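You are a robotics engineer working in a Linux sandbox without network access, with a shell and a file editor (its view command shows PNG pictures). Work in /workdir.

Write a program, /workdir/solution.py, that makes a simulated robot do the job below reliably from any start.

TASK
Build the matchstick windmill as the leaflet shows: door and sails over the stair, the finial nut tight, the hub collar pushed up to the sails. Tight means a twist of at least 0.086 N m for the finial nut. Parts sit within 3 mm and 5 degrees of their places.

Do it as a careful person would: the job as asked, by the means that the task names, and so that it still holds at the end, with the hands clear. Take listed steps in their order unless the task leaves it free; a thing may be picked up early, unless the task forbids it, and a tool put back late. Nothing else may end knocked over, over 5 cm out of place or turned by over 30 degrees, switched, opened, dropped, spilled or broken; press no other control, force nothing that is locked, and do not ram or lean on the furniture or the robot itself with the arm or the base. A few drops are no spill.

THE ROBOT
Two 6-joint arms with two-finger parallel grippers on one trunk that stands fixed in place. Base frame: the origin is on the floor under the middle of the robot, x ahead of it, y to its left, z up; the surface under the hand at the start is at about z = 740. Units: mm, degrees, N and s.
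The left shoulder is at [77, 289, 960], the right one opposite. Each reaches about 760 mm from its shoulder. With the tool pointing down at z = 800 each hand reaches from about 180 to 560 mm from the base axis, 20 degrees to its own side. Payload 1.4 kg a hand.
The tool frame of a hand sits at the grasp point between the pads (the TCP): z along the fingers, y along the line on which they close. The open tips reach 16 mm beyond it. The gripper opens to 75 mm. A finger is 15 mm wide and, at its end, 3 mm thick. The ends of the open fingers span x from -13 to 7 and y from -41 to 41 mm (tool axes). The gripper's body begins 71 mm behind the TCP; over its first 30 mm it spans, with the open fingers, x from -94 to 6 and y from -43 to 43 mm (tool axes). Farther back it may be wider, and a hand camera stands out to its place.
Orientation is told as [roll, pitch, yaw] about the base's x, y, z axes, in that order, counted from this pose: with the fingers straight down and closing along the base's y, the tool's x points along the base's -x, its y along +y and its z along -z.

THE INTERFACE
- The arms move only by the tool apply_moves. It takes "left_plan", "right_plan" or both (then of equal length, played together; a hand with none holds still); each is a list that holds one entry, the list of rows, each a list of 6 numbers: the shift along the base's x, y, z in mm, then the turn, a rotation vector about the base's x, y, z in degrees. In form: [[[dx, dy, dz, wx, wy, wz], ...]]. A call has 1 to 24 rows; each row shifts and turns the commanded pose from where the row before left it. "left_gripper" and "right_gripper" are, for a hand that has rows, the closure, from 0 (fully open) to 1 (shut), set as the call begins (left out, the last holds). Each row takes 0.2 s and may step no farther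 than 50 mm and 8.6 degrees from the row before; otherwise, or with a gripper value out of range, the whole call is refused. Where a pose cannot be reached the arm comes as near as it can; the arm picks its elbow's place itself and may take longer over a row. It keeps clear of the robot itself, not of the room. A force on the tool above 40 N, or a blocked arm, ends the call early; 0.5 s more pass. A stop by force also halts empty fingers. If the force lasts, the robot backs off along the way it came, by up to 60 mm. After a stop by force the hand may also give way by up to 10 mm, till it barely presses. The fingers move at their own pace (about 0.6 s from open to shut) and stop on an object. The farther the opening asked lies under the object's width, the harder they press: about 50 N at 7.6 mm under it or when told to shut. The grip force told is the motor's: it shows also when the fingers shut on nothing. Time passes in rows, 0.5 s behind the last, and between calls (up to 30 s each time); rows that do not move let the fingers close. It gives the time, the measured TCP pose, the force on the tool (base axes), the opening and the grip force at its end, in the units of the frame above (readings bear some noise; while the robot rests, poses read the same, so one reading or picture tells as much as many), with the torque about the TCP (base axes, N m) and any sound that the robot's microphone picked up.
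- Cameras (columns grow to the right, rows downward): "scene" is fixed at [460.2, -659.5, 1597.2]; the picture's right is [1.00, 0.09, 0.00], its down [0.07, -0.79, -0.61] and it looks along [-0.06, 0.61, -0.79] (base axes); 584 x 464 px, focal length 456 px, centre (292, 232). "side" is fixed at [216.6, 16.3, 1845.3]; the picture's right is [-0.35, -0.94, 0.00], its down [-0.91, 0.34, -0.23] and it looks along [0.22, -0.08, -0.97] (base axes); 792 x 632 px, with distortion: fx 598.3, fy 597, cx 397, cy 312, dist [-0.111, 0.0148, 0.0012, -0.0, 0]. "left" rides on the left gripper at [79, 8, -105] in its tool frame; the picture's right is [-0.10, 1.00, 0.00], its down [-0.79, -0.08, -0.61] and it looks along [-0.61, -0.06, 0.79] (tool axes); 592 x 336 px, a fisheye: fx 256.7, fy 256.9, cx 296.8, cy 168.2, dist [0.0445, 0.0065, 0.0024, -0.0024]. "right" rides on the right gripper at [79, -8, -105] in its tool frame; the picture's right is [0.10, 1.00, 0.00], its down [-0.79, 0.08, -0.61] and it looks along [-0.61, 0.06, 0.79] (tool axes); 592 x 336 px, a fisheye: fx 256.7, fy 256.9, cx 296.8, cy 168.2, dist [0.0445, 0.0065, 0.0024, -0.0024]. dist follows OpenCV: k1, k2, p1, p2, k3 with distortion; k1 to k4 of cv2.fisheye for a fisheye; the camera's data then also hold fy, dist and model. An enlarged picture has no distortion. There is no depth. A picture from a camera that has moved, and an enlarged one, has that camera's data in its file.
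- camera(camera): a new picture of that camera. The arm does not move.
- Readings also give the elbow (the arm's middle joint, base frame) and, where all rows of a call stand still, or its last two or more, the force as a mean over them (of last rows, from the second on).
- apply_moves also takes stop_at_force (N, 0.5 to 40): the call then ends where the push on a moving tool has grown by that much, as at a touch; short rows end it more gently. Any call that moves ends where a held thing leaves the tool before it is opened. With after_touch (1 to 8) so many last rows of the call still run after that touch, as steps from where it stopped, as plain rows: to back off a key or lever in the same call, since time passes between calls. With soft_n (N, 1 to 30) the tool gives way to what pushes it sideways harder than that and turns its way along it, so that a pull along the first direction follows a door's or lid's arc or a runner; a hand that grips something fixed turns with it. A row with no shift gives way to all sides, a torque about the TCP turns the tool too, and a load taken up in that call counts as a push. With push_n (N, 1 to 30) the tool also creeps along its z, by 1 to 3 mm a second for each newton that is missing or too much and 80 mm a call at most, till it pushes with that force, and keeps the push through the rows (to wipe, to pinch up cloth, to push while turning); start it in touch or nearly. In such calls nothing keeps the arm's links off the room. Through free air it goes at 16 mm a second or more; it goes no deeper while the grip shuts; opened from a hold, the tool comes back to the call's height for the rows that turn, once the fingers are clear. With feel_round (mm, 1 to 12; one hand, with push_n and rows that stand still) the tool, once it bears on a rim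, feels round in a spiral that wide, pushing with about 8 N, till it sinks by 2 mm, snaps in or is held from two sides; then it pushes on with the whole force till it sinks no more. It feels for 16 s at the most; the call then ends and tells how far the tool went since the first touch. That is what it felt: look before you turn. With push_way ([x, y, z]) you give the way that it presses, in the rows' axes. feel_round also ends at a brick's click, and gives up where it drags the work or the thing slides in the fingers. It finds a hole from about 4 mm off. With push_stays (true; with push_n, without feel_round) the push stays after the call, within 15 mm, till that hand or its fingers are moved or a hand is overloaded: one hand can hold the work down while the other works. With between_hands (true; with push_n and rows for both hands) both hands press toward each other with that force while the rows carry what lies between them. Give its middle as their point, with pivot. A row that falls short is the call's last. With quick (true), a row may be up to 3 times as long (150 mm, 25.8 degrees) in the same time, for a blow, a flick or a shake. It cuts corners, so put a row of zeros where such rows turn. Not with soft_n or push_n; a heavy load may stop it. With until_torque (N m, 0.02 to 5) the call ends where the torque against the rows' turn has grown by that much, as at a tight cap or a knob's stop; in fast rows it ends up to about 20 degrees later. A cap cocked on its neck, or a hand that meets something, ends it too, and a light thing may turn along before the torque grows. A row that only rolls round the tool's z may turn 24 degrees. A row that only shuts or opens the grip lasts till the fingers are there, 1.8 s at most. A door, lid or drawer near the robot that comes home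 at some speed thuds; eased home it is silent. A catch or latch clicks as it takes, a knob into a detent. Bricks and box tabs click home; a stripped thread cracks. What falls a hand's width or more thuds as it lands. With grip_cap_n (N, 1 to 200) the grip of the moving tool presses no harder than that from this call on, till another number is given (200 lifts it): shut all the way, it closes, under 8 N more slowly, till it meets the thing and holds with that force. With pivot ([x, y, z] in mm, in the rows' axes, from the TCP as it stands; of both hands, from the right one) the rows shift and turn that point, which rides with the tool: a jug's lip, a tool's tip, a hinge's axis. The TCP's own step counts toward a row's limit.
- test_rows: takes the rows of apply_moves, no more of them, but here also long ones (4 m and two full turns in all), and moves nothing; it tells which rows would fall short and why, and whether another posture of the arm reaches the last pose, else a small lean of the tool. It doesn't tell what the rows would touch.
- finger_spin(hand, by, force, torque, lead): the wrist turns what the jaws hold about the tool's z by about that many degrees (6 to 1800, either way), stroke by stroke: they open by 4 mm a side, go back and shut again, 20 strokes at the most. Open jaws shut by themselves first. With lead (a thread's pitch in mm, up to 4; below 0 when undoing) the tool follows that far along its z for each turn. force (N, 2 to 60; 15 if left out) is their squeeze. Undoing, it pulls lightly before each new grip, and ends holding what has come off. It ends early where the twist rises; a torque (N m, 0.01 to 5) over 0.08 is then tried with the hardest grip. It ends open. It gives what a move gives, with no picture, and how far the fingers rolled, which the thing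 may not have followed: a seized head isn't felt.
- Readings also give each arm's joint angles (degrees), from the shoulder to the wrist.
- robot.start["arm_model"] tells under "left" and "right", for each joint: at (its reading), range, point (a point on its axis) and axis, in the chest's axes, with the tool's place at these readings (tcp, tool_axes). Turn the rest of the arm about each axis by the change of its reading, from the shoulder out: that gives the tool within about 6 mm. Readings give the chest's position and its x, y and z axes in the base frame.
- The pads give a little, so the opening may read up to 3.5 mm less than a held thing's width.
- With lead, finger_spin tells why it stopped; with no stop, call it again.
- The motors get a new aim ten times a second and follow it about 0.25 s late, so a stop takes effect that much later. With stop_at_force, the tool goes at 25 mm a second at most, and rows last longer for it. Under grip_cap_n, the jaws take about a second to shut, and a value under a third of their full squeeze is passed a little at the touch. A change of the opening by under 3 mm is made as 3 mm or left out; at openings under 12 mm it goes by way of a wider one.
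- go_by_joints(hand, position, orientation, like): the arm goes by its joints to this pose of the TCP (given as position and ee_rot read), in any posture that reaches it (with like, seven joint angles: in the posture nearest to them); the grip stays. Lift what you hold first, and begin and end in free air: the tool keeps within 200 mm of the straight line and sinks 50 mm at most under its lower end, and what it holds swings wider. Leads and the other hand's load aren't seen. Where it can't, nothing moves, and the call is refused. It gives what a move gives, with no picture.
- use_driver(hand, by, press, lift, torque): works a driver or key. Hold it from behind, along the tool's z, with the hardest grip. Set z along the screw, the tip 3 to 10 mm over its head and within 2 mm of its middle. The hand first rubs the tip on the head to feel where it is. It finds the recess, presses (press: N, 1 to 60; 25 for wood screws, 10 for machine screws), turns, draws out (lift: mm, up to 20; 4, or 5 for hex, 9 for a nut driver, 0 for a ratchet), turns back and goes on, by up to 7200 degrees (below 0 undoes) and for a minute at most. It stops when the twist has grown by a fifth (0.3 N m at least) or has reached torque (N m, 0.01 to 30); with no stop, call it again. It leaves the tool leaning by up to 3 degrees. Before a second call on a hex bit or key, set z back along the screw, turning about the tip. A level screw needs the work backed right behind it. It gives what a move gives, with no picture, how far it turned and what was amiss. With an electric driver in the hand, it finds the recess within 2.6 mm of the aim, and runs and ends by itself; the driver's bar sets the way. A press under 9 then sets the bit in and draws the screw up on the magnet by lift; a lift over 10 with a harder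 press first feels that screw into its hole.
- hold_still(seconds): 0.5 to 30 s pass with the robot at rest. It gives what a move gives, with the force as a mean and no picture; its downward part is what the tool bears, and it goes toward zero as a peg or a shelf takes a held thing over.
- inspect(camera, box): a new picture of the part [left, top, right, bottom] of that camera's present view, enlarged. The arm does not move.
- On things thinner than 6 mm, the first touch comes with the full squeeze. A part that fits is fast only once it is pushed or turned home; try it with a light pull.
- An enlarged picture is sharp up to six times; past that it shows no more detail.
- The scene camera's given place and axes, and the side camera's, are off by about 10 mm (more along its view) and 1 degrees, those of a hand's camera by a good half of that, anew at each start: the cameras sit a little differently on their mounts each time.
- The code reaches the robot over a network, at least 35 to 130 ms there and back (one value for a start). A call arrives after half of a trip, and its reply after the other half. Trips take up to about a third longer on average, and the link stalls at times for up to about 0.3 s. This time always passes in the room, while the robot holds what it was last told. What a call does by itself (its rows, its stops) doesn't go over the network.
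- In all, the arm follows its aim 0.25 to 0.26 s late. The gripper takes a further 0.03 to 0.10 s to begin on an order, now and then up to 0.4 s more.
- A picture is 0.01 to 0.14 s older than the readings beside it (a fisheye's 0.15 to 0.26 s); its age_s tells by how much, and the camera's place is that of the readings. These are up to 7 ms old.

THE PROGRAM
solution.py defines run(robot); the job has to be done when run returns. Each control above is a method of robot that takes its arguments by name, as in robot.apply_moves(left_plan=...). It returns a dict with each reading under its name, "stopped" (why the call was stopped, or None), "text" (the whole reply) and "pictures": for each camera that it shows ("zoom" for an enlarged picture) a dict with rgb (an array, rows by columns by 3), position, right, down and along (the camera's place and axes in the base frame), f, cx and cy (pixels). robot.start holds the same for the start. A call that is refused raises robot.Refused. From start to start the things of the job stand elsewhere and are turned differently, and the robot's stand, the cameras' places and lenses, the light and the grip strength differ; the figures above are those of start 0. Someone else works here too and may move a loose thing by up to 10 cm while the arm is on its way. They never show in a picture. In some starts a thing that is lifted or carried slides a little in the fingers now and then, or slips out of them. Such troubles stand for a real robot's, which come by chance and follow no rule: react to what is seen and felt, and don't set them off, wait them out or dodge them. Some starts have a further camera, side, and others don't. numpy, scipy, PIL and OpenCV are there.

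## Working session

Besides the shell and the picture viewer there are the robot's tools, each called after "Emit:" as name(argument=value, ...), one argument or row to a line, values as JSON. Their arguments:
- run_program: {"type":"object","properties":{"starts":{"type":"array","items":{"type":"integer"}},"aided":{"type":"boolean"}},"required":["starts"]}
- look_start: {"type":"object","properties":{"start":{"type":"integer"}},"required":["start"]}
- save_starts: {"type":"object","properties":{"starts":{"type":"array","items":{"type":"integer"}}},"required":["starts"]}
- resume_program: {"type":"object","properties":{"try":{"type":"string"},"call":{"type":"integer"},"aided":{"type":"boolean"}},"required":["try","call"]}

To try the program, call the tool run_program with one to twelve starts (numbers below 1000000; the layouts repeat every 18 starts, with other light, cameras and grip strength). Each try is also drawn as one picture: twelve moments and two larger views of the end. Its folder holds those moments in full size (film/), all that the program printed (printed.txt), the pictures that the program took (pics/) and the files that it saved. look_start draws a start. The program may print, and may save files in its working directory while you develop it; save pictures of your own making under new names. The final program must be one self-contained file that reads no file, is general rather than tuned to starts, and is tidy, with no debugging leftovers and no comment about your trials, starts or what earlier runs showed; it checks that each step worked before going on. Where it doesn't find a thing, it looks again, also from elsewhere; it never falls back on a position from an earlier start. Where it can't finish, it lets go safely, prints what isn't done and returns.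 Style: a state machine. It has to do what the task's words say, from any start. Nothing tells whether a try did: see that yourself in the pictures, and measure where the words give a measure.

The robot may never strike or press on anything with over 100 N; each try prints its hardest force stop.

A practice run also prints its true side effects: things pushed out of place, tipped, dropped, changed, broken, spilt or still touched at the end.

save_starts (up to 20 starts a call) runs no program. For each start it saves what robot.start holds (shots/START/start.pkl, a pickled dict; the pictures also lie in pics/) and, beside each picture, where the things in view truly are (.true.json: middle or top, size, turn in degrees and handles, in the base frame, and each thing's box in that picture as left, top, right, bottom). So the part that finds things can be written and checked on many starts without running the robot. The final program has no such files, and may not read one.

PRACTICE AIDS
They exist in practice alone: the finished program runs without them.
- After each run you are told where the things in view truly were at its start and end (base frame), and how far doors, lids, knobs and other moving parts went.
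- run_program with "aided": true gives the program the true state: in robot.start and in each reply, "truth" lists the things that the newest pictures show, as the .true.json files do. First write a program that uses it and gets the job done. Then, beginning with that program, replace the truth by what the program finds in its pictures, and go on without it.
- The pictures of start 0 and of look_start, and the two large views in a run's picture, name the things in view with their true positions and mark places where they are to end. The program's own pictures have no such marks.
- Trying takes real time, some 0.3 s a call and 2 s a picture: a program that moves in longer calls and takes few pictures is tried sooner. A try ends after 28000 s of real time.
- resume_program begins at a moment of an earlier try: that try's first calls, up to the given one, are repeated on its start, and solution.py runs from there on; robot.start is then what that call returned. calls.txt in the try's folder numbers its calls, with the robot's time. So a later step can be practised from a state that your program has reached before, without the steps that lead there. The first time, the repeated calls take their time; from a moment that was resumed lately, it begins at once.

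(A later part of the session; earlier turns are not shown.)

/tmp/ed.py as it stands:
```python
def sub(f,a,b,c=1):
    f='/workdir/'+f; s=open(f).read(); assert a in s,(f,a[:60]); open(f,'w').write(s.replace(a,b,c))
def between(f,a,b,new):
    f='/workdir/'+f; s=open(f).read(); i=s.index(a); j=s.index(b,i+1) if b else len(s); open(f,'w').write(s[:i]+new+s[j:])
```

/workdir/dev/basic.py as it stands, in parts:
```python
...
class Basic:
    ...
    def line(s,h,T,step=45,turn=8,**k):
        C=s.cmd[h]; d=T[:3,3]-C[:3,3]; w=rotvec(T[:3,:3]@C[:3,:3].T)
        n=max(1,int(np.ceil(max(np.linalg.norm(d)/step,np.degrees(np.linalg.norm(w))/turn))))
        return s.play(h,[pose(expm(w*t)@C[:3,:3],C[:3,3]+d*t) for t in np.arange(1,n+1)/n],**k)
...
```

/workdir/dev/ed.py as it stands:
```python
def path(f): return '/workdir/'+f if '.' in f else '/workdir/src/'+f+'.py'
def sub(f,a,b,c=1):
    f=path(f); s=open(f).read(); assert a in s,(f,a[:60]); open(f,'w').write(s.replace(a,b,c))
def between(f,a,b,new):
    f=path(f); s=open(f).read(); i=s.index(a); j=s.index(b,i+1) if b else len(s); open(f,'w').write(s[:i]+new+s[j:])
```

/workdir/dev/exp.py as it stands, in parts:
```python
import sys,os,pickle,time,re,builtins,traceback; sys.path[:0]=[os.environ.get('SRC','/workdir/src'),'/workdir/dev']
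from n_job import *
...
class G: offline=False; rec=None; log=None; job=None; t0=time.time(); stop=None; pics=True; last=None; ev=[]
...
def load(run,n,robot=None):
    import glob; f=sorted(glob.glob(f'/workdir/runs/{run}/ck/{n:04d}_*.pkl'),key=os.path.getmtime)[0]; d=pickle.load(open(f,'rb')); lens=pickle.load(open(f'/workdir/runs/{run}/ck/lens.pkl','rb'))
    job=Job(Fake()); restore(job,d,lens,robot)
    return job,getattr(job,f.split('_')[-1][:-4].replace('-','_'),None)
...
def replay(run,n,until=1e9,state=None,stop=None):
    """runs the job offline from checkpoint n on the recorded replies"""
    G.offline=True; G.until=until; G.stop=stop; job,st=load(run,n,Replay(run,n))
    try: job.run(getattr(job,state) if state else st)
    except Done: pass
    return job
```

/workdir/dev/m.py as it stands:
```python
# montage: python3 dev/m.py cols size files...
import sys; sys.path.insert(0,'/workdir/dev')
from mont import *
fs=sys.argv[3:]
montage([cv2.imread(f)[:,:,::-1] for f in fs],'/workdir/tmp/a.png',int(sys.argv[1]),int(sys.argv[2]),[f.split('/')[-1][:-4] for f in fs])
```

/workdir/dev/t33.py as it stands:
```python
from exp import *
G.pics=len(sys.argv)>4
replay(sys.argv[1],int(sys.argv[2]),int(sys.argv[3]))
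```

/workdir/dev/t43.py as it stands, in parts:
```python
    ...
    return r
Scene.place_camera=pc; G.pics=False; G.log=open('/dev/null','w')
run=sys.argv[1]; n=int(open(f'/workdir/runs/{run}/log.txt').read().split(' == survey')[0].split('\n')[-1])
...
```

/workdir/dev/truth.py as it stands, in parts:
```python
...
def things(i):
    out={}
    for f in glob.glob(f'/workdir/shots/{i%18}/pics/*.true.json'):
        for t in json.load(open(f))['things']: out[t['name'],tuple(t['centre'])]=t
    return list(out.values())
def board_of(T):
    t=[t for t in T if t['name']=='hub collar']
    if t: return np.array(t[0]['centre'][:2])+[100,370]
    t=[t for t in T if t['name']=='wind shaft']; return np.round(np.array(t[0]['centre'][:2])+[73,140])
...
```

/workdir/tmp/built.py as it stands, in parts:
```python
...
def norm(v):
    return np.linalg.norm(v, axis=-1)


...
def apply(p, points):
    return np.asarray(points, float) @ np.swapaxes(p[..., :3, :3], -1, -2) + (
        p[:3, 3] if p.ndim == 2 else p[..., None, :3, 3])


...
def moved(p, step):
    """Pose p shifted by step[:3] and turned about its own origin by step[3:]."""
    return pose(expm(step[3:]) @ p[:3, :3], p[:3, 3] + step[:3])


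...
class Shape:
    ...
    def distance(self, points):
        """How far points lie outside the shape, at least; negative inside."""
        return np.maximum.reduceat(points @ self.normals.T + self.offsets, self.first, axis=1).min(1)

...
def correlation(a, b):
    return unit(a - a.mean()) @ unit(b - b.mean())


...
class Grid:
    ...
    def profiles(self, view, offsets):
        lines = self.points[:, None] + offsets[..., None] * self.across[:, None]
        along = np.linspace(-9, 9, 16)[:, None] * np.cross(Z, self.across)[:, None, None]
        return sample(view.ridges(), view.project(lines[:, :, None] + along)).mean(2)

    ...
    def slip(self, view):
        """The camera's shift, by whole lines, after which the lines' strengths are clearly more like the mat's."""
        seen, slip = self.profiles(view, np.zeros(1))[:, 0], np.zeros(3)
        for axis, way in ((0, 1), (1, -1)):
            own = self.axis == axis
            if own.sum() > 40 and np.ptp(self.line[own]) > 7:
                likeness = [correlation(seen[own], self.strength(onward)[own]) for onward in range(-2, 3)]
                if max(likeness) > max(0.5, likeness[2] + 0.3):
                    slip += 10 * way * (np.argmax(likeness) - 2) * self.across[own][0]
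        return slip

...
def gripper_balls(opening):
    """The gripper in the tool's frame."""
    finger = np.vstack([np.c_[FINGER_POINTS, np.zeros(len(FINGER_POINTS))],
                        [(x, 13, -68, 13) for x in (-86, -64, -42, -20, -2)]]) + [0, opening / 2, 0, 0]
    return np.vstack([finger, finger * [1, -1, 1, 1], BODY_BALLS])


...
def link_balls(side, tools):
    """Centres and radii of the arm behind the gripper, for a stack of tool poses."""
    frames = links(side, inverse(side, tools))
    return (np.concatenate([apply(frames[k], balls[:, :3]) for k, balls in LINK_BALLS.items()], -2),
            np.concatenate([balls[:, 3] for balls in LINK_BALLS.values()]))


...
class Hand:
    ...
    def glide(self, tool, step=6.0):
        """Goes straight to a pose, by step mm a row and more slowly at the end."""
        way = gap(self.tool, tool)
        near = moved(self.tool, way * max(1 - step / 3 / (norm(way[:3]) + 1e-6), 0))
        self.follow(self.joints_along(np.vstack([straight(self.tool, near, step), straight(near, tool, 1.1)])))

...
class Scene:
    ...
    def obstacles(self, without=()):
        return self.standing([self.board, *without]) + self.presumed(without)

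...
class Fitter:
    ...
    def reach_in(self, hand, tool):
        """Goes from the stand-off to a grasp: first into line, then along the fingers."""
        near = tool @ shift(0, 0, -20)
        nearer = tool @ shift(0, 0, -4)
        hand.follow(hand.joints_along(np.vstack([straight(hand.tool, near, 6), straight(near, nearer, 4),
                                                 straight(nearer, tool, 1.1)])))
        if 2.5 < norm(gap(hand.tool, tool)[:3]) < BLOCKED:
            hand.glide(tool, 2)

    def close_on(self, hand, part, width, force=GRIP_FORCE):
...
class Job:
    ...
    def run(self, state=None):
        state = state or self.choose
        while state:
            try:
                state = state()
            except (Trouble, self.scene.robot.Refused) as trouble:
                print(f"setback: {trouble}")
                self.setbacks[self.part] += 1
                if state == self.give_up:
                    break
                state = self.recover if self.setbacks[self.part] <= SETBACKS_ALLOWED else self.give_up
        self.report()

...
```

Emit:
run_program(
  starts=[48,49,50,51,52,53],
)

```text
start 48: the program ran to its end; ended at 795 s after 423 calls; force stops 0; side effects: mill finial is still touched; mill finial does not stay where it was left; picture: runs/049_start48/film.png
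truly, at the start (base frame, mm): door tier middle [588.0, 494.0, 772.0], turned -99.0 degrees; wide tier middle [334.0, 125.0, 772.0], turned -72.0 degrees; mill gallery middle [307.0, 399.0, 763.0], turned 11.0 degrees; medium tier middle [473.0, 527.0, 772.0], turned -1.0 degrees; narrow tier middle [416.0, 409.0, 772.0], turned 32.0 degrees; door stair middle [365.0, 235.0, 758.0], turned 53.0 degrees; mill head middle [590.0, -15.0, 781.0], turned 56.0 degrees; mill roof middle [557.0, -169.0, 763.0], turned 180.0 degrees; tail vane middle [543.0, -235.0, 778.0], turned -90.0 degrees; wind shaft middle [401.0, -10.0, 760.0], turned -90.0 degrees; sail arm middle [402.0, -218.0, 764.0], turned 85.0 degrees; sail arm middle [374.0, -145.0, 818.0], turned -99.0 degrees; hub collar middle [374.0, -240.0, 763.0], turned -90.0 degrees; finial nut middle [425.0, -120.0, 761.0], turned -111.0 degrees; rubbing cork middle [319.0, -432.0, 771.0], turned -90.0 degrees; burnisher middle [389.0, -432.0, 779.0], turned -90.0 degrees
truly, at the end (base frame, mm): door tier middle [499.0, 130.0, 784.0], turned -90.0 degrees; wide tier middle [499.0, 130.0, 814.0], turned 1.0 degrees; mill gallery middle [499.0, 130.0, 838.0], turned -179.0 degrees; medium tier middle [499.0, 130.0, 862.0], turned 1.0 degrees; narrow tier middle [499.0, 130.0, 892.0], turned 92.0 degrees; door stair middle [451.0, 130.0, 770.0], turned -91.0 degrees; mill head middle [506.0, 130.0, 931.0], turned -88.0 degrees; mill roof middle [499.0, 130.0, 939.0], turned -179.0 degrees; tail vane middle [544.0, -235.0, 778.0], turned -90.0 degrees; wind shaft middle [401.0, -10.0, 760.0], turned -90.0 degrees; sail arm middle [402.0, -218.0, 764.0], turned 85.0 degrees; sail arm middle [374.0, -145.0, 818.0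], turned 152.0 degrees; hub collar middle [374.0, -240.0, 763.0], turned -90.0 degrees; finial nut middle [499.0, 128.0, 981.0], turned -142.0 degrees; mill ground middle [489.0, 130.0, 763.0], turned -90.0 degrees; windmill kit board middle [474.0, 130.0, 759.0], turned -90.0 degrees
           ~~~~~~^^^^^^^^^^^^^^^^^^^^^^^^^^^^^^^^^^^^^^^^^^^^^^^^^^^^^^^^
  File "/workdir/src/e_vision.py", line 58, in sample
    flat = uv.reshape(len(uv), -1, 2).astype(np.float32)
           ~~~~~~~~~~^^^^^^^^^^^^^^^^
ValueError: cannot reshape array of size 0 into shape (0,newaxis,2)

calls 423 1041s

start 49: the program ran to its end; ended at 228 s after 134 calls; force stops 0; side effects: none; picture: runs/049_start49/film.png
truly, at the start (base frame, mm): door tier middle [535.0, 192.0, 772.0], turned 157.0 degrees; wide tier middle [307.0, 519.0, 768.0], turned -30.0 degrees; mill gallery middle [306.0, 371.0, 766.0], turned 160.0 degrees; medium tier middle [335.0, 217.0, 772.0], turned 25.0 degrees; narrow tier middle [440.0, 278.0, 772.0], turned 59.0 degrees; door stair middle [406.0, 360.0, 758.0], turned -32.0 degrees; mill head middle [276.0, 100.0, 781.0], turned -7.0 degrees; mill roof middle [529.0, -160.0, 763.0], turned 149.0 degrees; tail vane middle [493.0, -285.0, 778.0], turned -90.0 degrees; wind shaft middle [350.0, -60.0, 760.0], turned -90.0 degrees; sail arm middle [327.0, -93.0, 764.0], turned -176.0 degrees; sail arm middle [324.0, -195.0, 818.0], turned -15.0 degrees; hub collar middle [324.0, -290.0, 763.0], turned -90.0 degrees; finial nut middle [257.0, -54.0, 749.0], turned 120.0 degrees; mill ground middle [439.0, 80.0, 763.0], turned -90.0 degrees; windmill kit board middle [424.0, 80.0, 759.0], turned -90.0 degrees
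truly, at the end (base frame, mm): door tier middle [448.0, 80.0, 784.0], turned -90.0 degrees; wide tier middle [307.0, 519.0, 768.0], turned -30.0 degrees; mill gallery middle [306.0, 371.0, 766.0], turned 160.0 degrees; medium tier middle [335.0, 217.0, 772.0], turned 25.0 degrees; narrow tier middle [440.0, 278.0, 772.0], turned 59.0 degrees; door stair middle [400.0, 80.0, 770.0], turned -90.0 degrees; mill head middle [276.0, 100.0, 781.0], turned -7.0 degrees; mill roof middle [529.0, -160.0, 763.0], turned 149.0 degrees; tail vane middle [493.0, -285.0, 778.0], turned -90.0 degrees; wind shaft middle [350.0, -60.0, 760.0], turned -90.0 degrees; sail arm middle [327.0, -93.0, 764.0], turned -176.0 degrees; sail arm middle [324.0, -195.0, 818.0], turned -8.0 degrees; hub collar middle [324.0, -290.0, 763.0], turned -90.0 degrees; finial nut middle [257.0, -54.0, 749.0], turned 120.0 degrees; rubbing cork middle [269.0, -482.0, 771.0], turned -90.0 degrees; burnisher middle [339.0, -482.0, 779.0], turned -90.0 degrees
           ~~~~~~^^^^^^^^^^^^^^^^^^^^^^^^^^^^^^^^^^^^^^^^^^^^^^^^^^^^^^^^
  File "/workdir/src/e_vision.py", line 58, in sample
    flat = uv.reshape(len(uv), -1, 2).astype(np.float32)
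           ~~~~~~~~~~^^^^^^^^^^^^^^^^
ValueError: cannot reshape array of size 0 into shape (0,newaxis,2)

calls 134 278s

start 50: the program ran to its end; ended at 558 s after 331 calls; force stops 0; side effects: mill roof is still touched; picture: runs/049_start50/film.png
truly, at the start (base frame, mm): door tier middle [487.0, 297.0, 772.0], turned 38.0 degrees; wide tier middle [315.0, 620.0, 768.0], turned 30.0 degrees; mill gallery middle [435.0, 492.0, 766.0], turned 45.0 degrees; medium tier middle [254.0, 295.0, 772.0], turned 148.0 degrees; narrow tier middle [322.0, 449.0, 772.0], turned 103.0 degrees; door stair middle [334.0, 283.0, 758.0], turned 55.0 degrees; mill head middle [391.0, -124.0, 781.0], turned 171.0 degrees; mill roof middle [533.0, -105.0, 760.0], turned 150.0 degrees; tail vane middle [443.0, -185.0, 778.0], turned -90.0 degrees; wind shaft middle [300.0, 40.0, 760.0], turned -90.0 degrees; sail arm middle [217.0, -138.0, 752.0], turned -87.0 degrees; sail arm middle [274.0, -95.0, 818.0], turned -176.0 degrees; hub collar middle [274.0, -190.0, 763.0], turned -90.0 degrees; finial nut middle [495.0, 185.0, 761.0], turned 15.0 degrees; mill ground middle [389.0, 180.0, 763.0], turned -90.0 degrees; windmill kit board middle [374.0, 180.0, 759.0], turned -90.0 degrees
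truly, at the end (base frame, mm): door tier middle [398.0, 181.0, 784.0], turned -90.0 degrees; wide tier middle [398.0, 181.0, 814.0], turned -89.0 degrees; mill gallery middle [398.0, 181.0, 838.0], turned 1.0 degrees; medium tier middle [398.0, 181.0, 862.0], turned -179.0 degrees; narrow tier middle [397.0, 181.0, 892.0], turned 1.0 degrees; door stair middle [350.0, 180.0, 770.0], turned -90.0 degrees; mill head middle [405.0, 181.0, 931.0], turned -89.0 degrees; mill roof middle [396.0, 179.0, 978.0], turned -179.0 degrees; tail vane middle [443.0, -185.0, 778.0], turned -90.0 degrees; wind shaft middle [300.0, 40.0, 760.0], turned -90.0 degrees; sail arm middle [217.0, -138.0, 752.0], turned -87.0 degrees; sail arm middle [274.0, -95.0, 818.0], turned 176.0 degrees; hub collar middle [274.0, -190.0, 763.0], turned -90.0 degrees; finial nut middle [496.0, 189.0, 760.0], turned 75.0 degrees; mill ground middle [389.0, 180.0, 763.0], turned -90.0 degrees; windmill kit board middle [374.0, 180.0, 759.0], turned -90.0 degrees
           ~~~~~~^^^^^^^^^^^^^^^^^^^^^^^^^^^^^^^^^^^^^^^^^^^^^^^^^^^^^^^^
  File "/workdir/src/e_vision.py", line 58, in sample
    flat = uv.reshape(len(uv), -1, 2).astype(np.float32)
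           ~~~~~~~~~~^^^^^^^^^^^^^^^^
ValueError: cannot reshape array of size 0 into shape (0,newaxis,2)

calls 331 742s

start 51: the program ran to its end; ended at 667 s after 386 calls; force stops 0; side effects: mill roof is still touched; mill roof does not stay where it was left; picture: runs/049_start51/film.png
truly, at the start (base frame, mm): door tier middle [642.0, 431.0, 768.0], turned 103.0 degrees; wide tier middle [342.0, 447.0, 772.0], turned -75.0 degrees; mill gallery middle [530.0, 365.0, 766.0], turned -180.0 degrees; medium tier middle [513.0, 482.0, 772.0], turned 79.0 degrees; narrow tier middle [412.0, 567.0, 767.0], turned -6.0 degrees; door stair middle [324.0, 235.0, 758.0], turned -115.0 degrees; mill head middle [380.0, -77.0, 781.0], turned -143.0 degrees; mill roof middle [637.0, -146.0, 759.0], turned -78.0 degrees; tail vane middle [543.0, -235.0, 778.0], turned -90.0 degrees; wind shaft middle [401.0, -10.0, 760.0], turned -90.0 degrees; sail arm middle [502.0, -191.0, 764.0], turned -171.0 degrees; sail arm middle [374.0, -145.0, 818.0], turned -150.0 degrees; hub collar middle [374.0, -240.0, 763.0], turned -90.0 degrees; finial nut middle [582.0, 9.0, 761.0], turned -167.0 degrees; rubbing cork middle [319.0, -432.0, 771.0], turned -90.0 degrees; burnisher middle [389.0, -432.0, 779.0], turned -90.0 degrees
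truly, at the end (base frame, mm): door tier middle [499.0, 130.0, 784.0], turned -90.0 degrees; wide tier middle [499.0, 130.0, 814.0], turned 179.0 degrees; mill gallery middle [499.0, 130.0, 838.0], turned 179.0 degrees; medium tier middle [499.0, 129.0, 862.0], turned 89.0 degrees; narrow tier middle [499.0, 129.0, 892.0], turned -91.0 degrees; door stair middle [450.0, 131.0, 770.0], turned -90.0 degrees; mill head middle [506.0, 129.0, 931.0], turned -91.0 degrees; mill roof middle [501.0, 126.0, 984.0], turned 0.0 degrees; tail vane middle [543.0, -235.0, 778.0], turned -90.0 degrees; wind shaft middle [401.0, -10.0, 760.0], turned -90.0 degrees; sail arm middle [502.0, -191.0, 764.0], turned -171.0 degrees; sail arm middle [374.0, -145.0, 818.0], turned 172.0 degrees; hub collar middle [374.0, -240.0, 763.0], turned -90.0 degrees; finial nut middle [581.0, 12.0, 760.0], turned 110.0 degrees; mill ground middle [489.0, 130.0, 763.0], turned -90.0 degrees; windmill kit board middle [474.0, 130.0, 759.0], turned -90.0 degrees
setback: something keeps the fingers from the door tier
           ~~~~~~^^^^^^^^^^^^^^^^^^^^^^^^^^^^^^^^^^^^^^^^^^^^^^^^^^^^^^^^
  File "/workdir/src/e_vision.py", line 58, in sample
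    flat = uv.reshape(len(uv), -1, 2).astype(np.float32)
           ~~~~~~~~~~^^^^^^^^^^^^^^^^
ValueError: cannot reshape array of size 0 into shape (0,newaxis,2)

calls 386 866s

start 52: the program ran to its end; ended at 595 s after 352 calls; force stops 0; side effects: mill roof is still touched; picture: runs/049_start52/film.png
truly, at the start (base frame, mm): door tier middle [293.0, 93.0, 772.0], turned -176.0 degrees; wide tier middle [524.0, 271.0, 772.0], turned 90.0 degrees; mill gallery middle [259.0, 451.0, 764.0], turned 8.0 degrees; medium tier middle [254.0, 234.0, 767.0], turned 151.0 degrees; narrow tier middle [542.0, 186.0, 772.0], turned -35.0 degrees; door stair middle [381.0, 520.0, 746.0], turned -104.0 degrees; mill head middle [469.0, -90.0, 781.0], turned 6.0 degrees; mill roof middle [566.0, -2.0, 763.0], turned 0.0 degrees; tail vane middle [493.0, -285.0, 778.0], turned -90.0 degrees; wind shaft middle [350.0, -60.0, 760.0], turned -90.0 degrees; sail arm middle [322.0, -363.0, 748.0], turned 10.0 degrees; sail arm middle [324.0, -195.0, 818.0], turned -130.0 degrees; hub collar middle [324.0, -290.0, 763.0], turned -90.0 degrees; finial nut middle [250.0, -102.0, 752.0], turned -149.0 degrees; mill ground middle [439.0, 80.0, 763.0], turned -90.0 degrees; windmill kit board middle [424.0, 80.0, 759.0], turned -90.0 degrees
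truly, at the end (base frame, mm): door tier middle [449.0, 80.0, 784.0], turned -90.0 degrees; wide tier middle [449.0, 80.0, 814.0], turned 90.0 degrees; mill gallery middle [449.0, 80.0, 838.0], turned -90.0 degrees; medium tier middle [449.0, 80.0, 862.0], turned 0.0 degrees; narrow tier middle [449.0, 80.0, 892.0], turned -90.0 degrees; door stair middle [401.0, 80.0, 770.0], turned -90.0 degrees; mill head middle [456.0, 80.0, 931.0], turned -90.0 degrees; mill roof middle [448.0, 80.0, 979.0], turned 90.0 degrees; tail vane middle [493.0, -285.0, 778.0], turned -90.0 degrees; wind shaft middle [351.0, -60.0, 760.0], turned -90.0 degrees; sail arm middle [322.0, -363.0, 748.0], turned 10.0 degrees; sail arm middle [324.0, -195.0, 818.0], turned 175.0 degrees; hub collar middle [324.0, -290.0, 763.0], turned -90.0 degrees; finial nut middle [250.0, -102.0, 752.0], turned -149.0 degrees; mill ground middle [439.0, 80.0, 763.0], turned -90.0 degrees; windmill kit board middle [424.0, 80.0, 759.0], turned -90.0 degrees
setback: the left arm finds no free way
           ~~~~~~^^^^^^^^^^^^^^^^^^^^^^^^^^^^^^^^^^^^^^^^^^^^^^^^^^^^^^^^
  File "/workdir/src/e_vision.py", line 58, in sample
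    flat = uv.reshape(len(uv), -1, 2).astype(np.float32)
           ~~~~~~~~~~^^^^^^^^^^^^^^^^
ValueError: cannot reshape array of size 0 into shape (0,newaxis,2)

calls 352 773s

start 53: the program ran to its end; ended at 423 s after 253 calls; force stops 0; side effects: mill head is still touched; picture: runs/049_start53/film.png
truly, at the start (base frame, mm): door tier middle [329.0, -15.0, 772.0], turned 130.0 degrees; wide tier middle [479.0, 442.0, 772.0], turned -175.0 degrees; mill gallery middle [573.0, 173.0, 766.0], turned -76.0 degrees; medium tier middle [494.0, 306.0, 772.0], turned -15.0 degrees; narrow tier middle [392.0, 283.0, 772.0], turned 114.0 degrees; door stair middle [442.0, 167.0, 758.0], turned -170.0 degrees; mill head middle [514.0, -278.0, 781.0], turned -102.0 degrees; mill roof middle [515.0, -140.0, 763.0], turned 64.0 degrees; tail vane middle [543.0, -335.0, 778.0], turned -90.0 degrees; wind shaft middle [400.0, -110.0, 760.0], turned -90.0 degrees; sail arm middle [647.0, -223.0, 743.0], turned 95.0 degrees; sail arm middle [374.0, -245.0, 818.0], turned 79.0 degrees; hub collar middle [374.0, -340.0, 763.0], turned -90.0 degrees; finial nut middle [473.0, -342.0, 761.0], turned -85.0 degrees; rubbing cork middle [319.0, -532.0, 771.0], turned -90.0 degrees; burnisher middle [389.0, -532.0, 779.0], turned -90.0 degrees
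truly, at the end (base frame, mm): door tier middle [499.0, 31.0, 784.0], turned -90.0 degrees; wide tier middle [500.0, 30.0, 814.0], turned -180.0 degrees; mill gallery middle [500.0, 30.0, 838.0], turned -90.0 degrees; medium tier middle [500.0, 30.0, 862.0], turned -90.0 degrees; narrow tier middle [501.0, 30.0, 892.0], turned 90.0 degrees; door stair middle [451.0, 30.0, 770.0], turned -90.0 degrees; mill head middle [502.0, 29.0, 944.0], turned -89.0 degrees; mill roof middle [515.0, -140.0, 763.0], turned 64.0 degrees; tail vane middle [543.0, -335.0, 778.0], turned -90.0 degrees; wind shaft middle [400.0, -110.0, 760.0], turned -90.0 degrees; sail arm middle [647.0, -223.0, 743.0], turned 95.0 degrees; sail arm middle [374.0, -245.0, 818.0], turned 158.0 degrees; hub collar middle [374.0, -340.0, 763.0], turned -90.0 degrees; finial nut middle [476.0, -342.0, 760.0], turned 5.0 degrees; mill ground middle [489.0, 30.0, 763.0], turned -90.0 degrees; windmill kit board middle [474.0, 30.0, 759.0], turned -90.0 degrees
           ~~~~~~^^^^^^^^^^^^^^^^^^^^^^^^^^^^^^^^^^^^^^^^^^^^^^^^^^^^^^^^
  File "/workdir/src/e_vision.py", line 58, in sample
    flat = uv.reshape(len(uv), -1, 2).astype(np.float32)
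           ~~~~~~~~~~^^^^^^^^^^^^^^^^
ValueError: cannot reshape array of size 0 into shape (0,newaxis,2)

calls 253 555s
```

```bash
cd /workdir && export OMP_NUM_THREADS=1 OPENBLAS_NUM_THREADS=1; cat > tmp/e4.py <<'EOF'
import sys; sys.path.insert(0,'/workdir/dev')
from ed import *
sub('e_vision','''        seen, slip = self.profiles(view, np.zeros(1))[:, 0], np.zeros(3)
''','''        slip = np.zeros(3)
''')
sub('e_vision','''                likeness = [correlation(seen[own], self''','''                seen = self.profiles(view, np.zeros(1))[own, 0]
                likeness = [correlation(seen, self''')
sub('n_job','except (Trouble, self.scene.robot.Refused) as trouble:','except (Trouble, self.scene.robot.Refused, ValueError, IndexError) as trouble:')
EOF
python3 tmp/e4.py; grep -n "trouble" dev/exp.py | cut -c1-220; grep -a -B9 -A12 "keeps the fingers" runs/049_start51/log.txt | cut -c1-170;  grep -a -B6 -A6 "no free way" runs/049_start52/log.txt | cut -c1-170; grep -ac slip runs/049*/log.txt
```

```text
71:    elif kind=='trouble':
91 == locate door tier 212s
95  seen door tier [169.1 300.8  15.2] up [0.26, -0.06, 0.97] s0.88 c2.3 lead 1.3 n4
99  seen door tier [169.1 300.7  15.2] up [0.26, -0.06, 0.96] s0.89 c2.3 lead 7.6 n5
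99 == make_room door tier 234s
99 == plan door tier 239s
99  plan LL cost 19.2 w 58 open 74 74 lean 50 q [ -7.  37. 115.   0.  45. -58.]
99 == take door tier 240s
103  confirm [-0.7 0.1 -0.8|0.3 0.3 0.7] s0.78 c2.1 cam 0.77/30
105  missed [6.3 -1.4 3.4|0.1 0.9 0.1]
106 !! something keeps the fingers from the door tier grip<take<take<run
106 == recover door tier 255s
108 == review door tier 256s
113  mill sta 0.9/0.4(1.0) cam 0.93/395 0.95/401
113 == locate door tier 266s
113 == make_room door tier 266s
113 == plan door tier 269s
113  plan LL cost 22.1 w 58 open 74 74 lean 50 q [ -7.  37. 115.   0.  45. -58.]
113 == take door tier 271s
118  confirm [-0.3 0.5 0.2|0.1 0.1 -0.1] s0.78 c2.3 cam 0.76/31
120  missed [4.3 -1.2 2.7|0.2 0.5 0.1]
121  closed 56.6 58
123  load [-0.3 -0.2 0.3|-0.3 0.4 0.0] s0.79 c2.1 n1 cam 0.83/24
326 == accept head 710s
326 == locate roof 710s
326 == make_room roof 710s
326 == plan roof 710s
326  plan L cost 8.5 w 44 open 60 60 lean 40 q [ 37.  13. 103.  26. 114.  32.]
326 == take roof 710s
328 !! the left arm finds no free way route<travel<take<take<run
328 == recover roof 715s
330 == review roof 717s
336  mill sta 0.3/1.1(0.9) doo 0.3/0.5(1.0) wid 0.2/0.5(1.0) gal 0.3/0.2(0.9) med 0.5/0.6(1.0) nar 0.4/0.6(1.0) hea 0.4/0.2(0.9) cam 0.87/713 0.87/781
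336 == locate roof 729s
336 == make_room roof 729s
336 == plan roof 729s
runs/049_start48/log.txt:3
runs/049_start49/log.txt:3
runs/049_start50/log.txt:3
runs/049_start51/log.txt:3
runs/049_start52/log.txt:3
runs/049_start53/log.txt:3
```

```bash
cd /workdir && export OMP_NUM_THREADS=1 OPENBLAS_NUM_THREADS=1; sed -n 1,75p src/f_space.py | grep -v '^$' | head -70; sed -n 71,73p dev/exp.py | cut -c1-250; cat > tmp/q.py <<'EOF'
from exp import *
for n in (103,104,105,106,118,119,120,121):
    nm,k,d=pickle.load(open(f'/workdir/runs/049_start51/r/{n:04d}.pkl','rb'))
    if nm!='inspect': print(n,nm,d['left_position'],d['left_ft_force'],d['left_moment'],d['stopped'])
job,st=load('049_start51',121-8 if 0 else 113); S=job.scene
EOF
cd dev; python3 ../tmp/q.py 2>&1 | tail; PYTHONPATH=. python3 ../tmp/q.py
```

```text
from e_vision import *
# ----------------------------------------------------------------------------
# Free space: the arm as a set of balls, and how far they keep from bodies
# ----------------------------------------------------------------------------
def finger_points():
    """Points on the finger that closes toward -y, as it stands when shut."""
    zs, backs, inners, outers = np.array(FINGER[::-1]).T
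    points = []
    for z in (16, 13, 10, 6, 2, -3, -9, -16, -24, -33, -45, -60):
        back, inner, outer = (np.interp(z, zs, a) for a in (backs, inners, outers))
        count = int((6 - back) / (4.5 if z > -10 else 8 if z > -30 else 14)) + 2
        points += [(x, y, z) for x in np.linspace(back, 6, count) for y in (inner, outer)]
    points += [(6, np.interp(z, zs, inners), z) for z in (-12, -20, -28, -37, -41, -50, -55)]
    return np.array(points)
FINGER_POINTS = finger_points()
# x, y, z and radius, in the tool's frame, of the gripper's body and of the camera on its rod.
BODY_BALLS = np.array([(x, y, -84, 18) for x in (-82, -57, -32, -6) for y in (-32, -11, 11, 32)]
                      + [(-44, 0, z, 35) for z in (-115, -140, -165)]
                      + [(x, 0, -115, 10) for x in (0, 16, 32, 48, 64)]
                      + [(86, y, -114, 17) for y in (-8, 8)], float)
# The same for the links behind the gripper, by the number of the link.
LINK_BALLS = {1: np.array([(0, 0, z, 45) for z in (130, 200, 264)], float),
              2: np.array([(x, 0, 55, 42) for x in (50, 100, 150, 200, 245)], float),
              3: np.array([(30, 0, 20, 38), (74, 0, 0, 36), (74, 0, 60, 44)], float)}
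BEAM_MIDDLE, BEAM_SIZE = np.array([30.0, 0, 820]), np.array([272.0, 848, 64])
MAST_PLACE, MAST_RADIUS = np.array([-40.0, 0]), 36.0
# The beam that bears the arms, and the links by their numbers, as far as they may block a camera's view.
BEAM = Shape([box(*BEAM_SIZE + 14, BLACK)], 200)
LINK_SHAPES = {0: Shape([stack(8, [(-110, 96), (30, 96)], BLACK)], 200),
               1: Shape([stack(8, [(-30, 76), (300, 76)], BLACK)], 200),
               2: Shape([box((-45, 285), 86, (-30, 100), BLACK)], 200),
               3: Shape([box((0, 120), 90, (-40, 105), BLACK)], 200),
               6: Shape([box((0, 104), 44, (-135, -95), BLACK)], 200)}
def gripper_balls(opening):
    """The gripper in the tool's frame."""
    finger = np.vstack([np.c_[FINGER_POINTS, np.zeros(len(FINGER_POINTS))],
                        [(x, 13, -68, 13) for x in (-86, -64, -42, -20, -2)]]) + [0, opening / 2, 0, 0]
    return np.vstack([finger, finger * [1, -1, 1, 1], BODY_BALLS])
def shape_balls(shape, at):
    """A carried shape, as points along its edges."""
    points = np.vstack([shape.corners, shape.edge_points[::3]])
    points = points[np.unique(np.round(points / 3), axis=0, return_index=True)[1]]
    return np.c_[apply(at, points), np.zeros(len(points))]
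def link_balls(side, tools):
    """Centres and radii of the arm behind the gripper, for a stack of tool poses."""
    frames = links(side, inverse(side, tools))
    return (np.concatenate([apply(frames[k], balls[:, :3]) for k, balls in LINK_BALLS.items()], -2),
            np.concatenate([balls[:, 3] for balls in LINK_BALLS.values()]))
def body_room(side, q, opening=0.0):
    """How far a hand keeps from the beam that bears the arms, from the mast on it and from its own upper arm."""
    frames = links(side, q)
    fingers = [(x, sign * (opening / 2 + y), z, 19) for x, y, z in ((-28, 7, -10), (-64, 22, -46)) for sign in (-1, 1)]
    balls = np.vstack([BODY_BALLS[[0, 3, 12, 15, 16, 18, -2, -1]], [(0, y, -70, 14) for y in (-50, 50)], fingers])
    centres = np.concatenate([apply(frames[6], balls[:, :3]), apply(frames[3], LINK_BALLS[3][:, :3])], -2)
    radii = np.r_[balls[:, 3], LINK_BALLS[3][:, 3]]
    beam = norm(np.maximum(np.abs(centres - BEAM_MIDDLE) - BEAM_SIZE / 2, 0))
    mast = norm(centres[..., :2] - MAST_PLACE) - MAST_RADIUS
    arm = norm(centres[..., None, :] - apply(frames[1], np.outer([-50, 0, 50, 100, 150], Z))[..., None, :, :])
    return (np.min([beam, mast, arm.min(-1) - 40], 0) - radii).min(-1)
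def clearance(centres, radii, bodies, enough=25.0):
    elif kind=='trouble':
        tb=traceback.extract_tb(a[0].__traceback__); w('!!',a[0],'<'.join(t.name for t in tb[::-1][:5])); G.ev.append('%d %s: %s'%(G.rec.n,G.last,str(a[0])[:70]))
    elif kind=='seen':
Traceback (most recent call last):
  File "/workdir/dev/../tmp/q.py", line 1, in <module>
    from exp import *
ModuleNotFoundError: No module named 'exp'Traceback (most recent call last):
  File "/workdir/dev/../tmp/q.py", line 1, in <module>
    from exp import *
  File "/workdir/dev/exp.py", line 2, in <module>
    from n_job import *
  File "/workdir/src/n_job.py", line 1, in <module>
    from m_screw import *
  File "/workdir/src/m_screw.py", line 1, in <module>
    from l_work import *
  File "/workdir/src/l_work.py", line 1, in <module>
    from k_find import *
  File "/workdir/src/k_find.py", line 1, in <module>
    from j_plan import *
  File "/workdir/src/j_plan.py", line 1, in <module>
    from i_parts import *
  File "/workdir/src/i_parts.py", line 1, in <module>
    from h_scene import *
  File "/workdir/src/h_scene.py", line 1, in <module>
    from g_hand import *
  File "/workdir/src/g_hand.py", line 1, in <module>
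    from f_space import *
  File "/workdir/src/f_space.py", line 1, in <module>
    from e_vision import *
  File "/workdir/src/e_vision.py", line 1, in <module>
    from d_kit import *
  File "/workdir/src/d_kit.py", line 1, in <module>
    from c_shapes import *
  File "/workdir/src/c_shapes.py", line 1, in <module>
    from b_arm import *
  File "/workdir/src/b_arm.py", line 1, in <module>
    from a_geometry import *
  File "/workdir/src/a_geometry.py", line 7, in <module>
    import cv2
ModuleNotFoundError: No module named 'cv2'
```

```bash
cd /workdir && export OMP_NUM_THREADS=1 OPENBLAS_NUM_THREADS=1; cat > dev/ft.py <<'EOF'
# forces of recorded calls: ft.py RUN HAND FROM TO
import pickle,sys,os
run,h,a,b=sys.argv[1:5]
for n in range(int(a),int(b)+1):
    f=f'/workdir/runs/{run}/r/{n:04d}.pkl'
    if os.path.exists(f):
        nm,k,d=pickle.load(open(f,'rb'))
        if nm!='inspect': print(n,nm[:5],[len(v[0]) for kk,v in k.items() if 'plan' in kk],[kk[0] for kk in k if 'plan' in kk],d[h+'_position'],d[h+'_ft_force'],d[h+'_moment'],d[h+'_grip_width'],d['stopped'] or '')
EOF
python3 dev/ft.py 049_start51 left 101 106;  python3 dev/ft.py 049_start51 left 116 122; cat > dev/t46.py <<'EOF'
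from exp import *
G.pics=False; G.log=open('/dev/null','w')
job=replay(sys.argv[1],int(sys.argv[2]),int(sys.argv[3])); S=job.scene; m=job.move; h=m.hand
for tag,t in (('goal',m.source@m.grasp.tool),('is',h.tool)):
    balls=gripper_balls(m.pick_opening); cen,rad=link_balls(h.side,t[None]); c=np.vstack([cen[0],apply(t,balls[:,:3])]); r=np.r_[rad,balls[:,3]]
    for b in [S.board]+S.obstacles([m.part])+S.keep_out+[m.part]:
        d=b.shape.distance(apply(inv(b.pose),c))-r; k=d.argmin()
        if d[k]<12: print(tag,getattr(b,'name','fixed'),round(d[k],1),k-len(rad),apply(inv(t),c[k]),c[k])
EOF
cd dev; python3 t46.py 049_start51 99 105
```

```text
101 apply [22] ['l'] [613.4, 425.4, 817.4] [0.1, 1.0, 2.5] [-0.01, 0.05, -0.02] 73.7 
104 apply [13] ['l'] [639.4, 436.2, 785.7] [-6.2, -2.3, 0.7] [0.0, -0.05, -0.01] 73.7 
105 apply [5] ['l'] [639.5, 432.9, 785.8] [-4.8, 0.1, 0.9] [-0.01, -0.06, -0.05] 73.7 
106 apply [8] ['l'] [616.1, 426.5, 805.4] [5.7, 2.0, -2.3] [-0.01, 0.01, -0.04] 73.7 
116 apply [12] ['l'] [615.3, 426.1, 817.2] [-4.8, -0.5, 0.7] [-0.01, -0.02, -0.02] 73.7 
119 apply [13] ['l'] [637.1, 435.7, 784.2] [-5.4, -0.6, 1.2] [-0.04, -0.09, 0.04] 73.7 
120 apply [4] ['l'] [637.8, 434.4, 784.0] [-7.3, -1.4, 1.7] [0.06, -0.05, 0.0] 73.7 
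121 apply [1] ['l'] [637.8, 434.7, 784.0] [-4.0, -1.0, 1.3] [0.05, -0.04, -0.02] 56.6 
122 apply [8] ['l'] [634.8, 433.2, 806.7] [-0.2, -0.6, -2.8] [0.03, -0.03, -0.01] 56.6 
goal fixed 7.2 7 [ 6.  39.6 16. ] [639.2 459.4 758.4]
goal fixed 8.5 327 [-86. -50. -68.] [686.4 371.1 874.7]
goal door tier 7.6 6 [ 6. 37. 16.] [639.7 456.9 758.3]
is fixed 9.1 327 [-86. -50. -68.] [688.2 372.3 880.4]
is door tier 6.9 172 [  6.  -37.1  16. ] [658.6 386.7 759.5]
```

```bash
cd /workdir && export OMP_NUM_THREADS=1 OPENBLAS_NUM_THREADS=1; ls runs/049_start51/film runs/049_start51/pics | head -30 | tr '\n' ' '; cat > dev/t47.py <<'EOF'
# leaflet keep-out drawn into the scene/side pictures of some starts
from truth import *
import pickle,cv2
out=[]
for i in map(int,sys.argv[1:]):
    st=pickle.load(open(f'/workdir/shots/{i}/start.pkl','rb')); B=board_of(things(i)); p=st['pictures']['scene']; im=cv2.resize(p['rgb'][...,::-1].copy(),None,fx=2,fy=2)
    R=np.c_[p['right'],p['down'],p['along']]
    def pr(P): l=(np.array(P,float)+[*B,752]-p['position'])@R; return tuple((2*(l[:2]/l[2]*p['f']+[p['cx'],p['cy']])).round().astype(int).tolist())
    for P in ([(150,420,0),(150,-420,0),(-150,-420,0),(-150,420,0)],[(180,-285,-12),(180,230,-12),(180+.35*250,230,238),(180+.35*250,-285,238)]):
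        for a,b in zip(P,P[1:]+P[:1]): cv2.line(im,pr(a),pr(b),(0,0,255),1)
    out.append(im); cv2.imwrite(f'/workdir/tmp/l{len(out)}.png',im)
EOF
ls shots | sort -n | tr '\n' ' '; python3 dev/t47.py 15 0 4 10; python3 dev/m.py 2 700 tmp/l1.png tmp/l2.png tmp/l3.png tmp/l4.png
```

```text
runs/049_start51/film: 00_0s.png 01_34s.png 02_60s.png 03_84s.png 04_128s.png 05_161s.png 06_225s.png 07_284s.png 08_353s.png 09_441s.png 10_548s.png 11_667s.png  runs/049_start51/pics: 000_left.json 000_left.png 000_right.json 000_right.png 000_scene.json 000_scene.png 000_side.json 000_side.png 003_zoom.json 003_zoom.png 004_zoom.json 004_zoom.png 005_zoom.json 005_zoom.png 007_zoom.json 0 1 2 3 4 5 6 7 8 9 10 11 12 13 14 15 16 17 
```

View /workdir/tmp/a.png

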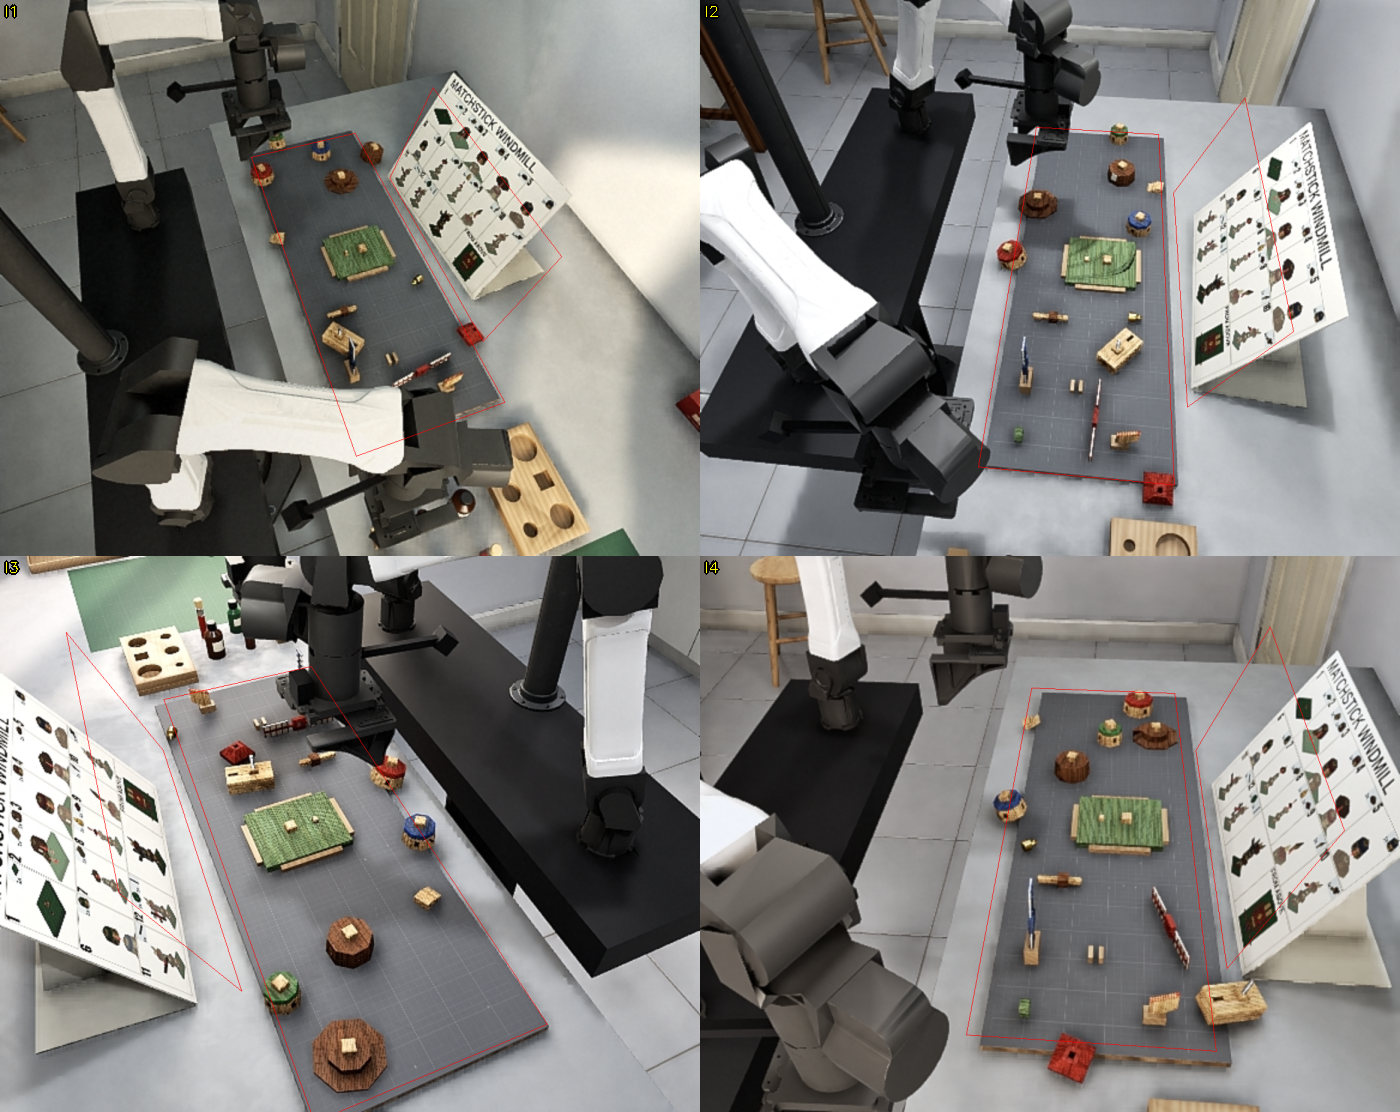

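```bash
cd /workdir && export OMP_NUM_THREADS=1 OPENBLAS_NUM_THREADS=1; cat > tmp/e5.py <<'EOF'
import sys; sys.path.insert(0,'/workdir/dev')
from ed import *
sub('l_work','''        if 2.5 < norm(gap(hand.tool, tool)[:3]) < BLOCKED:
            hand.glide(tool, 2)
''','''        for tolerance, beyond in ((2.5, 0), (4.5, 0.6)):
            missed = gap(hand.tool, tool)
            if tolerance < norm(missed[:3]) < 1.6 * BLOCKED:
                hand.glide(moved(tool, beyond * missed), 2)
''')
sub('dev/exp.py',"        tb=traceback.extract_tb(a[0].__traceback__);","        isinstance(a[0],(ValueError,IndexError)) and print('BUG',traceback.format_exception(a[0])[-2:])\n        tb=traceback.extract_tb(a[0].__traceback__);")
EOF
python3 tmp/e5.py; cd dev; python3 t33.py 049_start49 120 140 2>&1 | tail -3 | cut -c1-150; ls ../runs/049_start49/ck | tail -2; rm -rf ../runs/049_start*/pics; df -h /workdir | tail -1
```

```text
    import glob; f=sorted(glob.glob(f'/workdir/runs/{run}/ck/{n:04d}_*.pkl'),key=os.path.getmtime)[0]; d=pickle.load(open(f,'rb')); lens=pickle.load(o
                   ~~~~~~~~~~~~~~~~~~~~~~~~~~~~~~~~~~~~~~~~~~~~~~~~~~~~~~~~~~~~~~~~~~~~~~~~~~~~~~~^^^
IndexError: list index out of range
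0129_locate.pkl
lens.pkl
/dev/vda        252G   12G   70G  15% /
```

```bash
cd /workdir/dev && export OMP_NUM_THREADS=1 OPENBLAS_NUM_THREADS=1; python3 t33.py 049_start49 129 140 2>&1 | tail -3 | cut -c1-150
```

```text
129  plan L cost 1.4 w 53 open 69 69 lean 20 q [ 28.  38.  91.  33.  84. -16.]
129 == take wide tier 8s
134  confirm [0.3 -0.2 -0.3|-0.7 -1.0 0.2] s0.87 c1.8 cam 0.00/0
```

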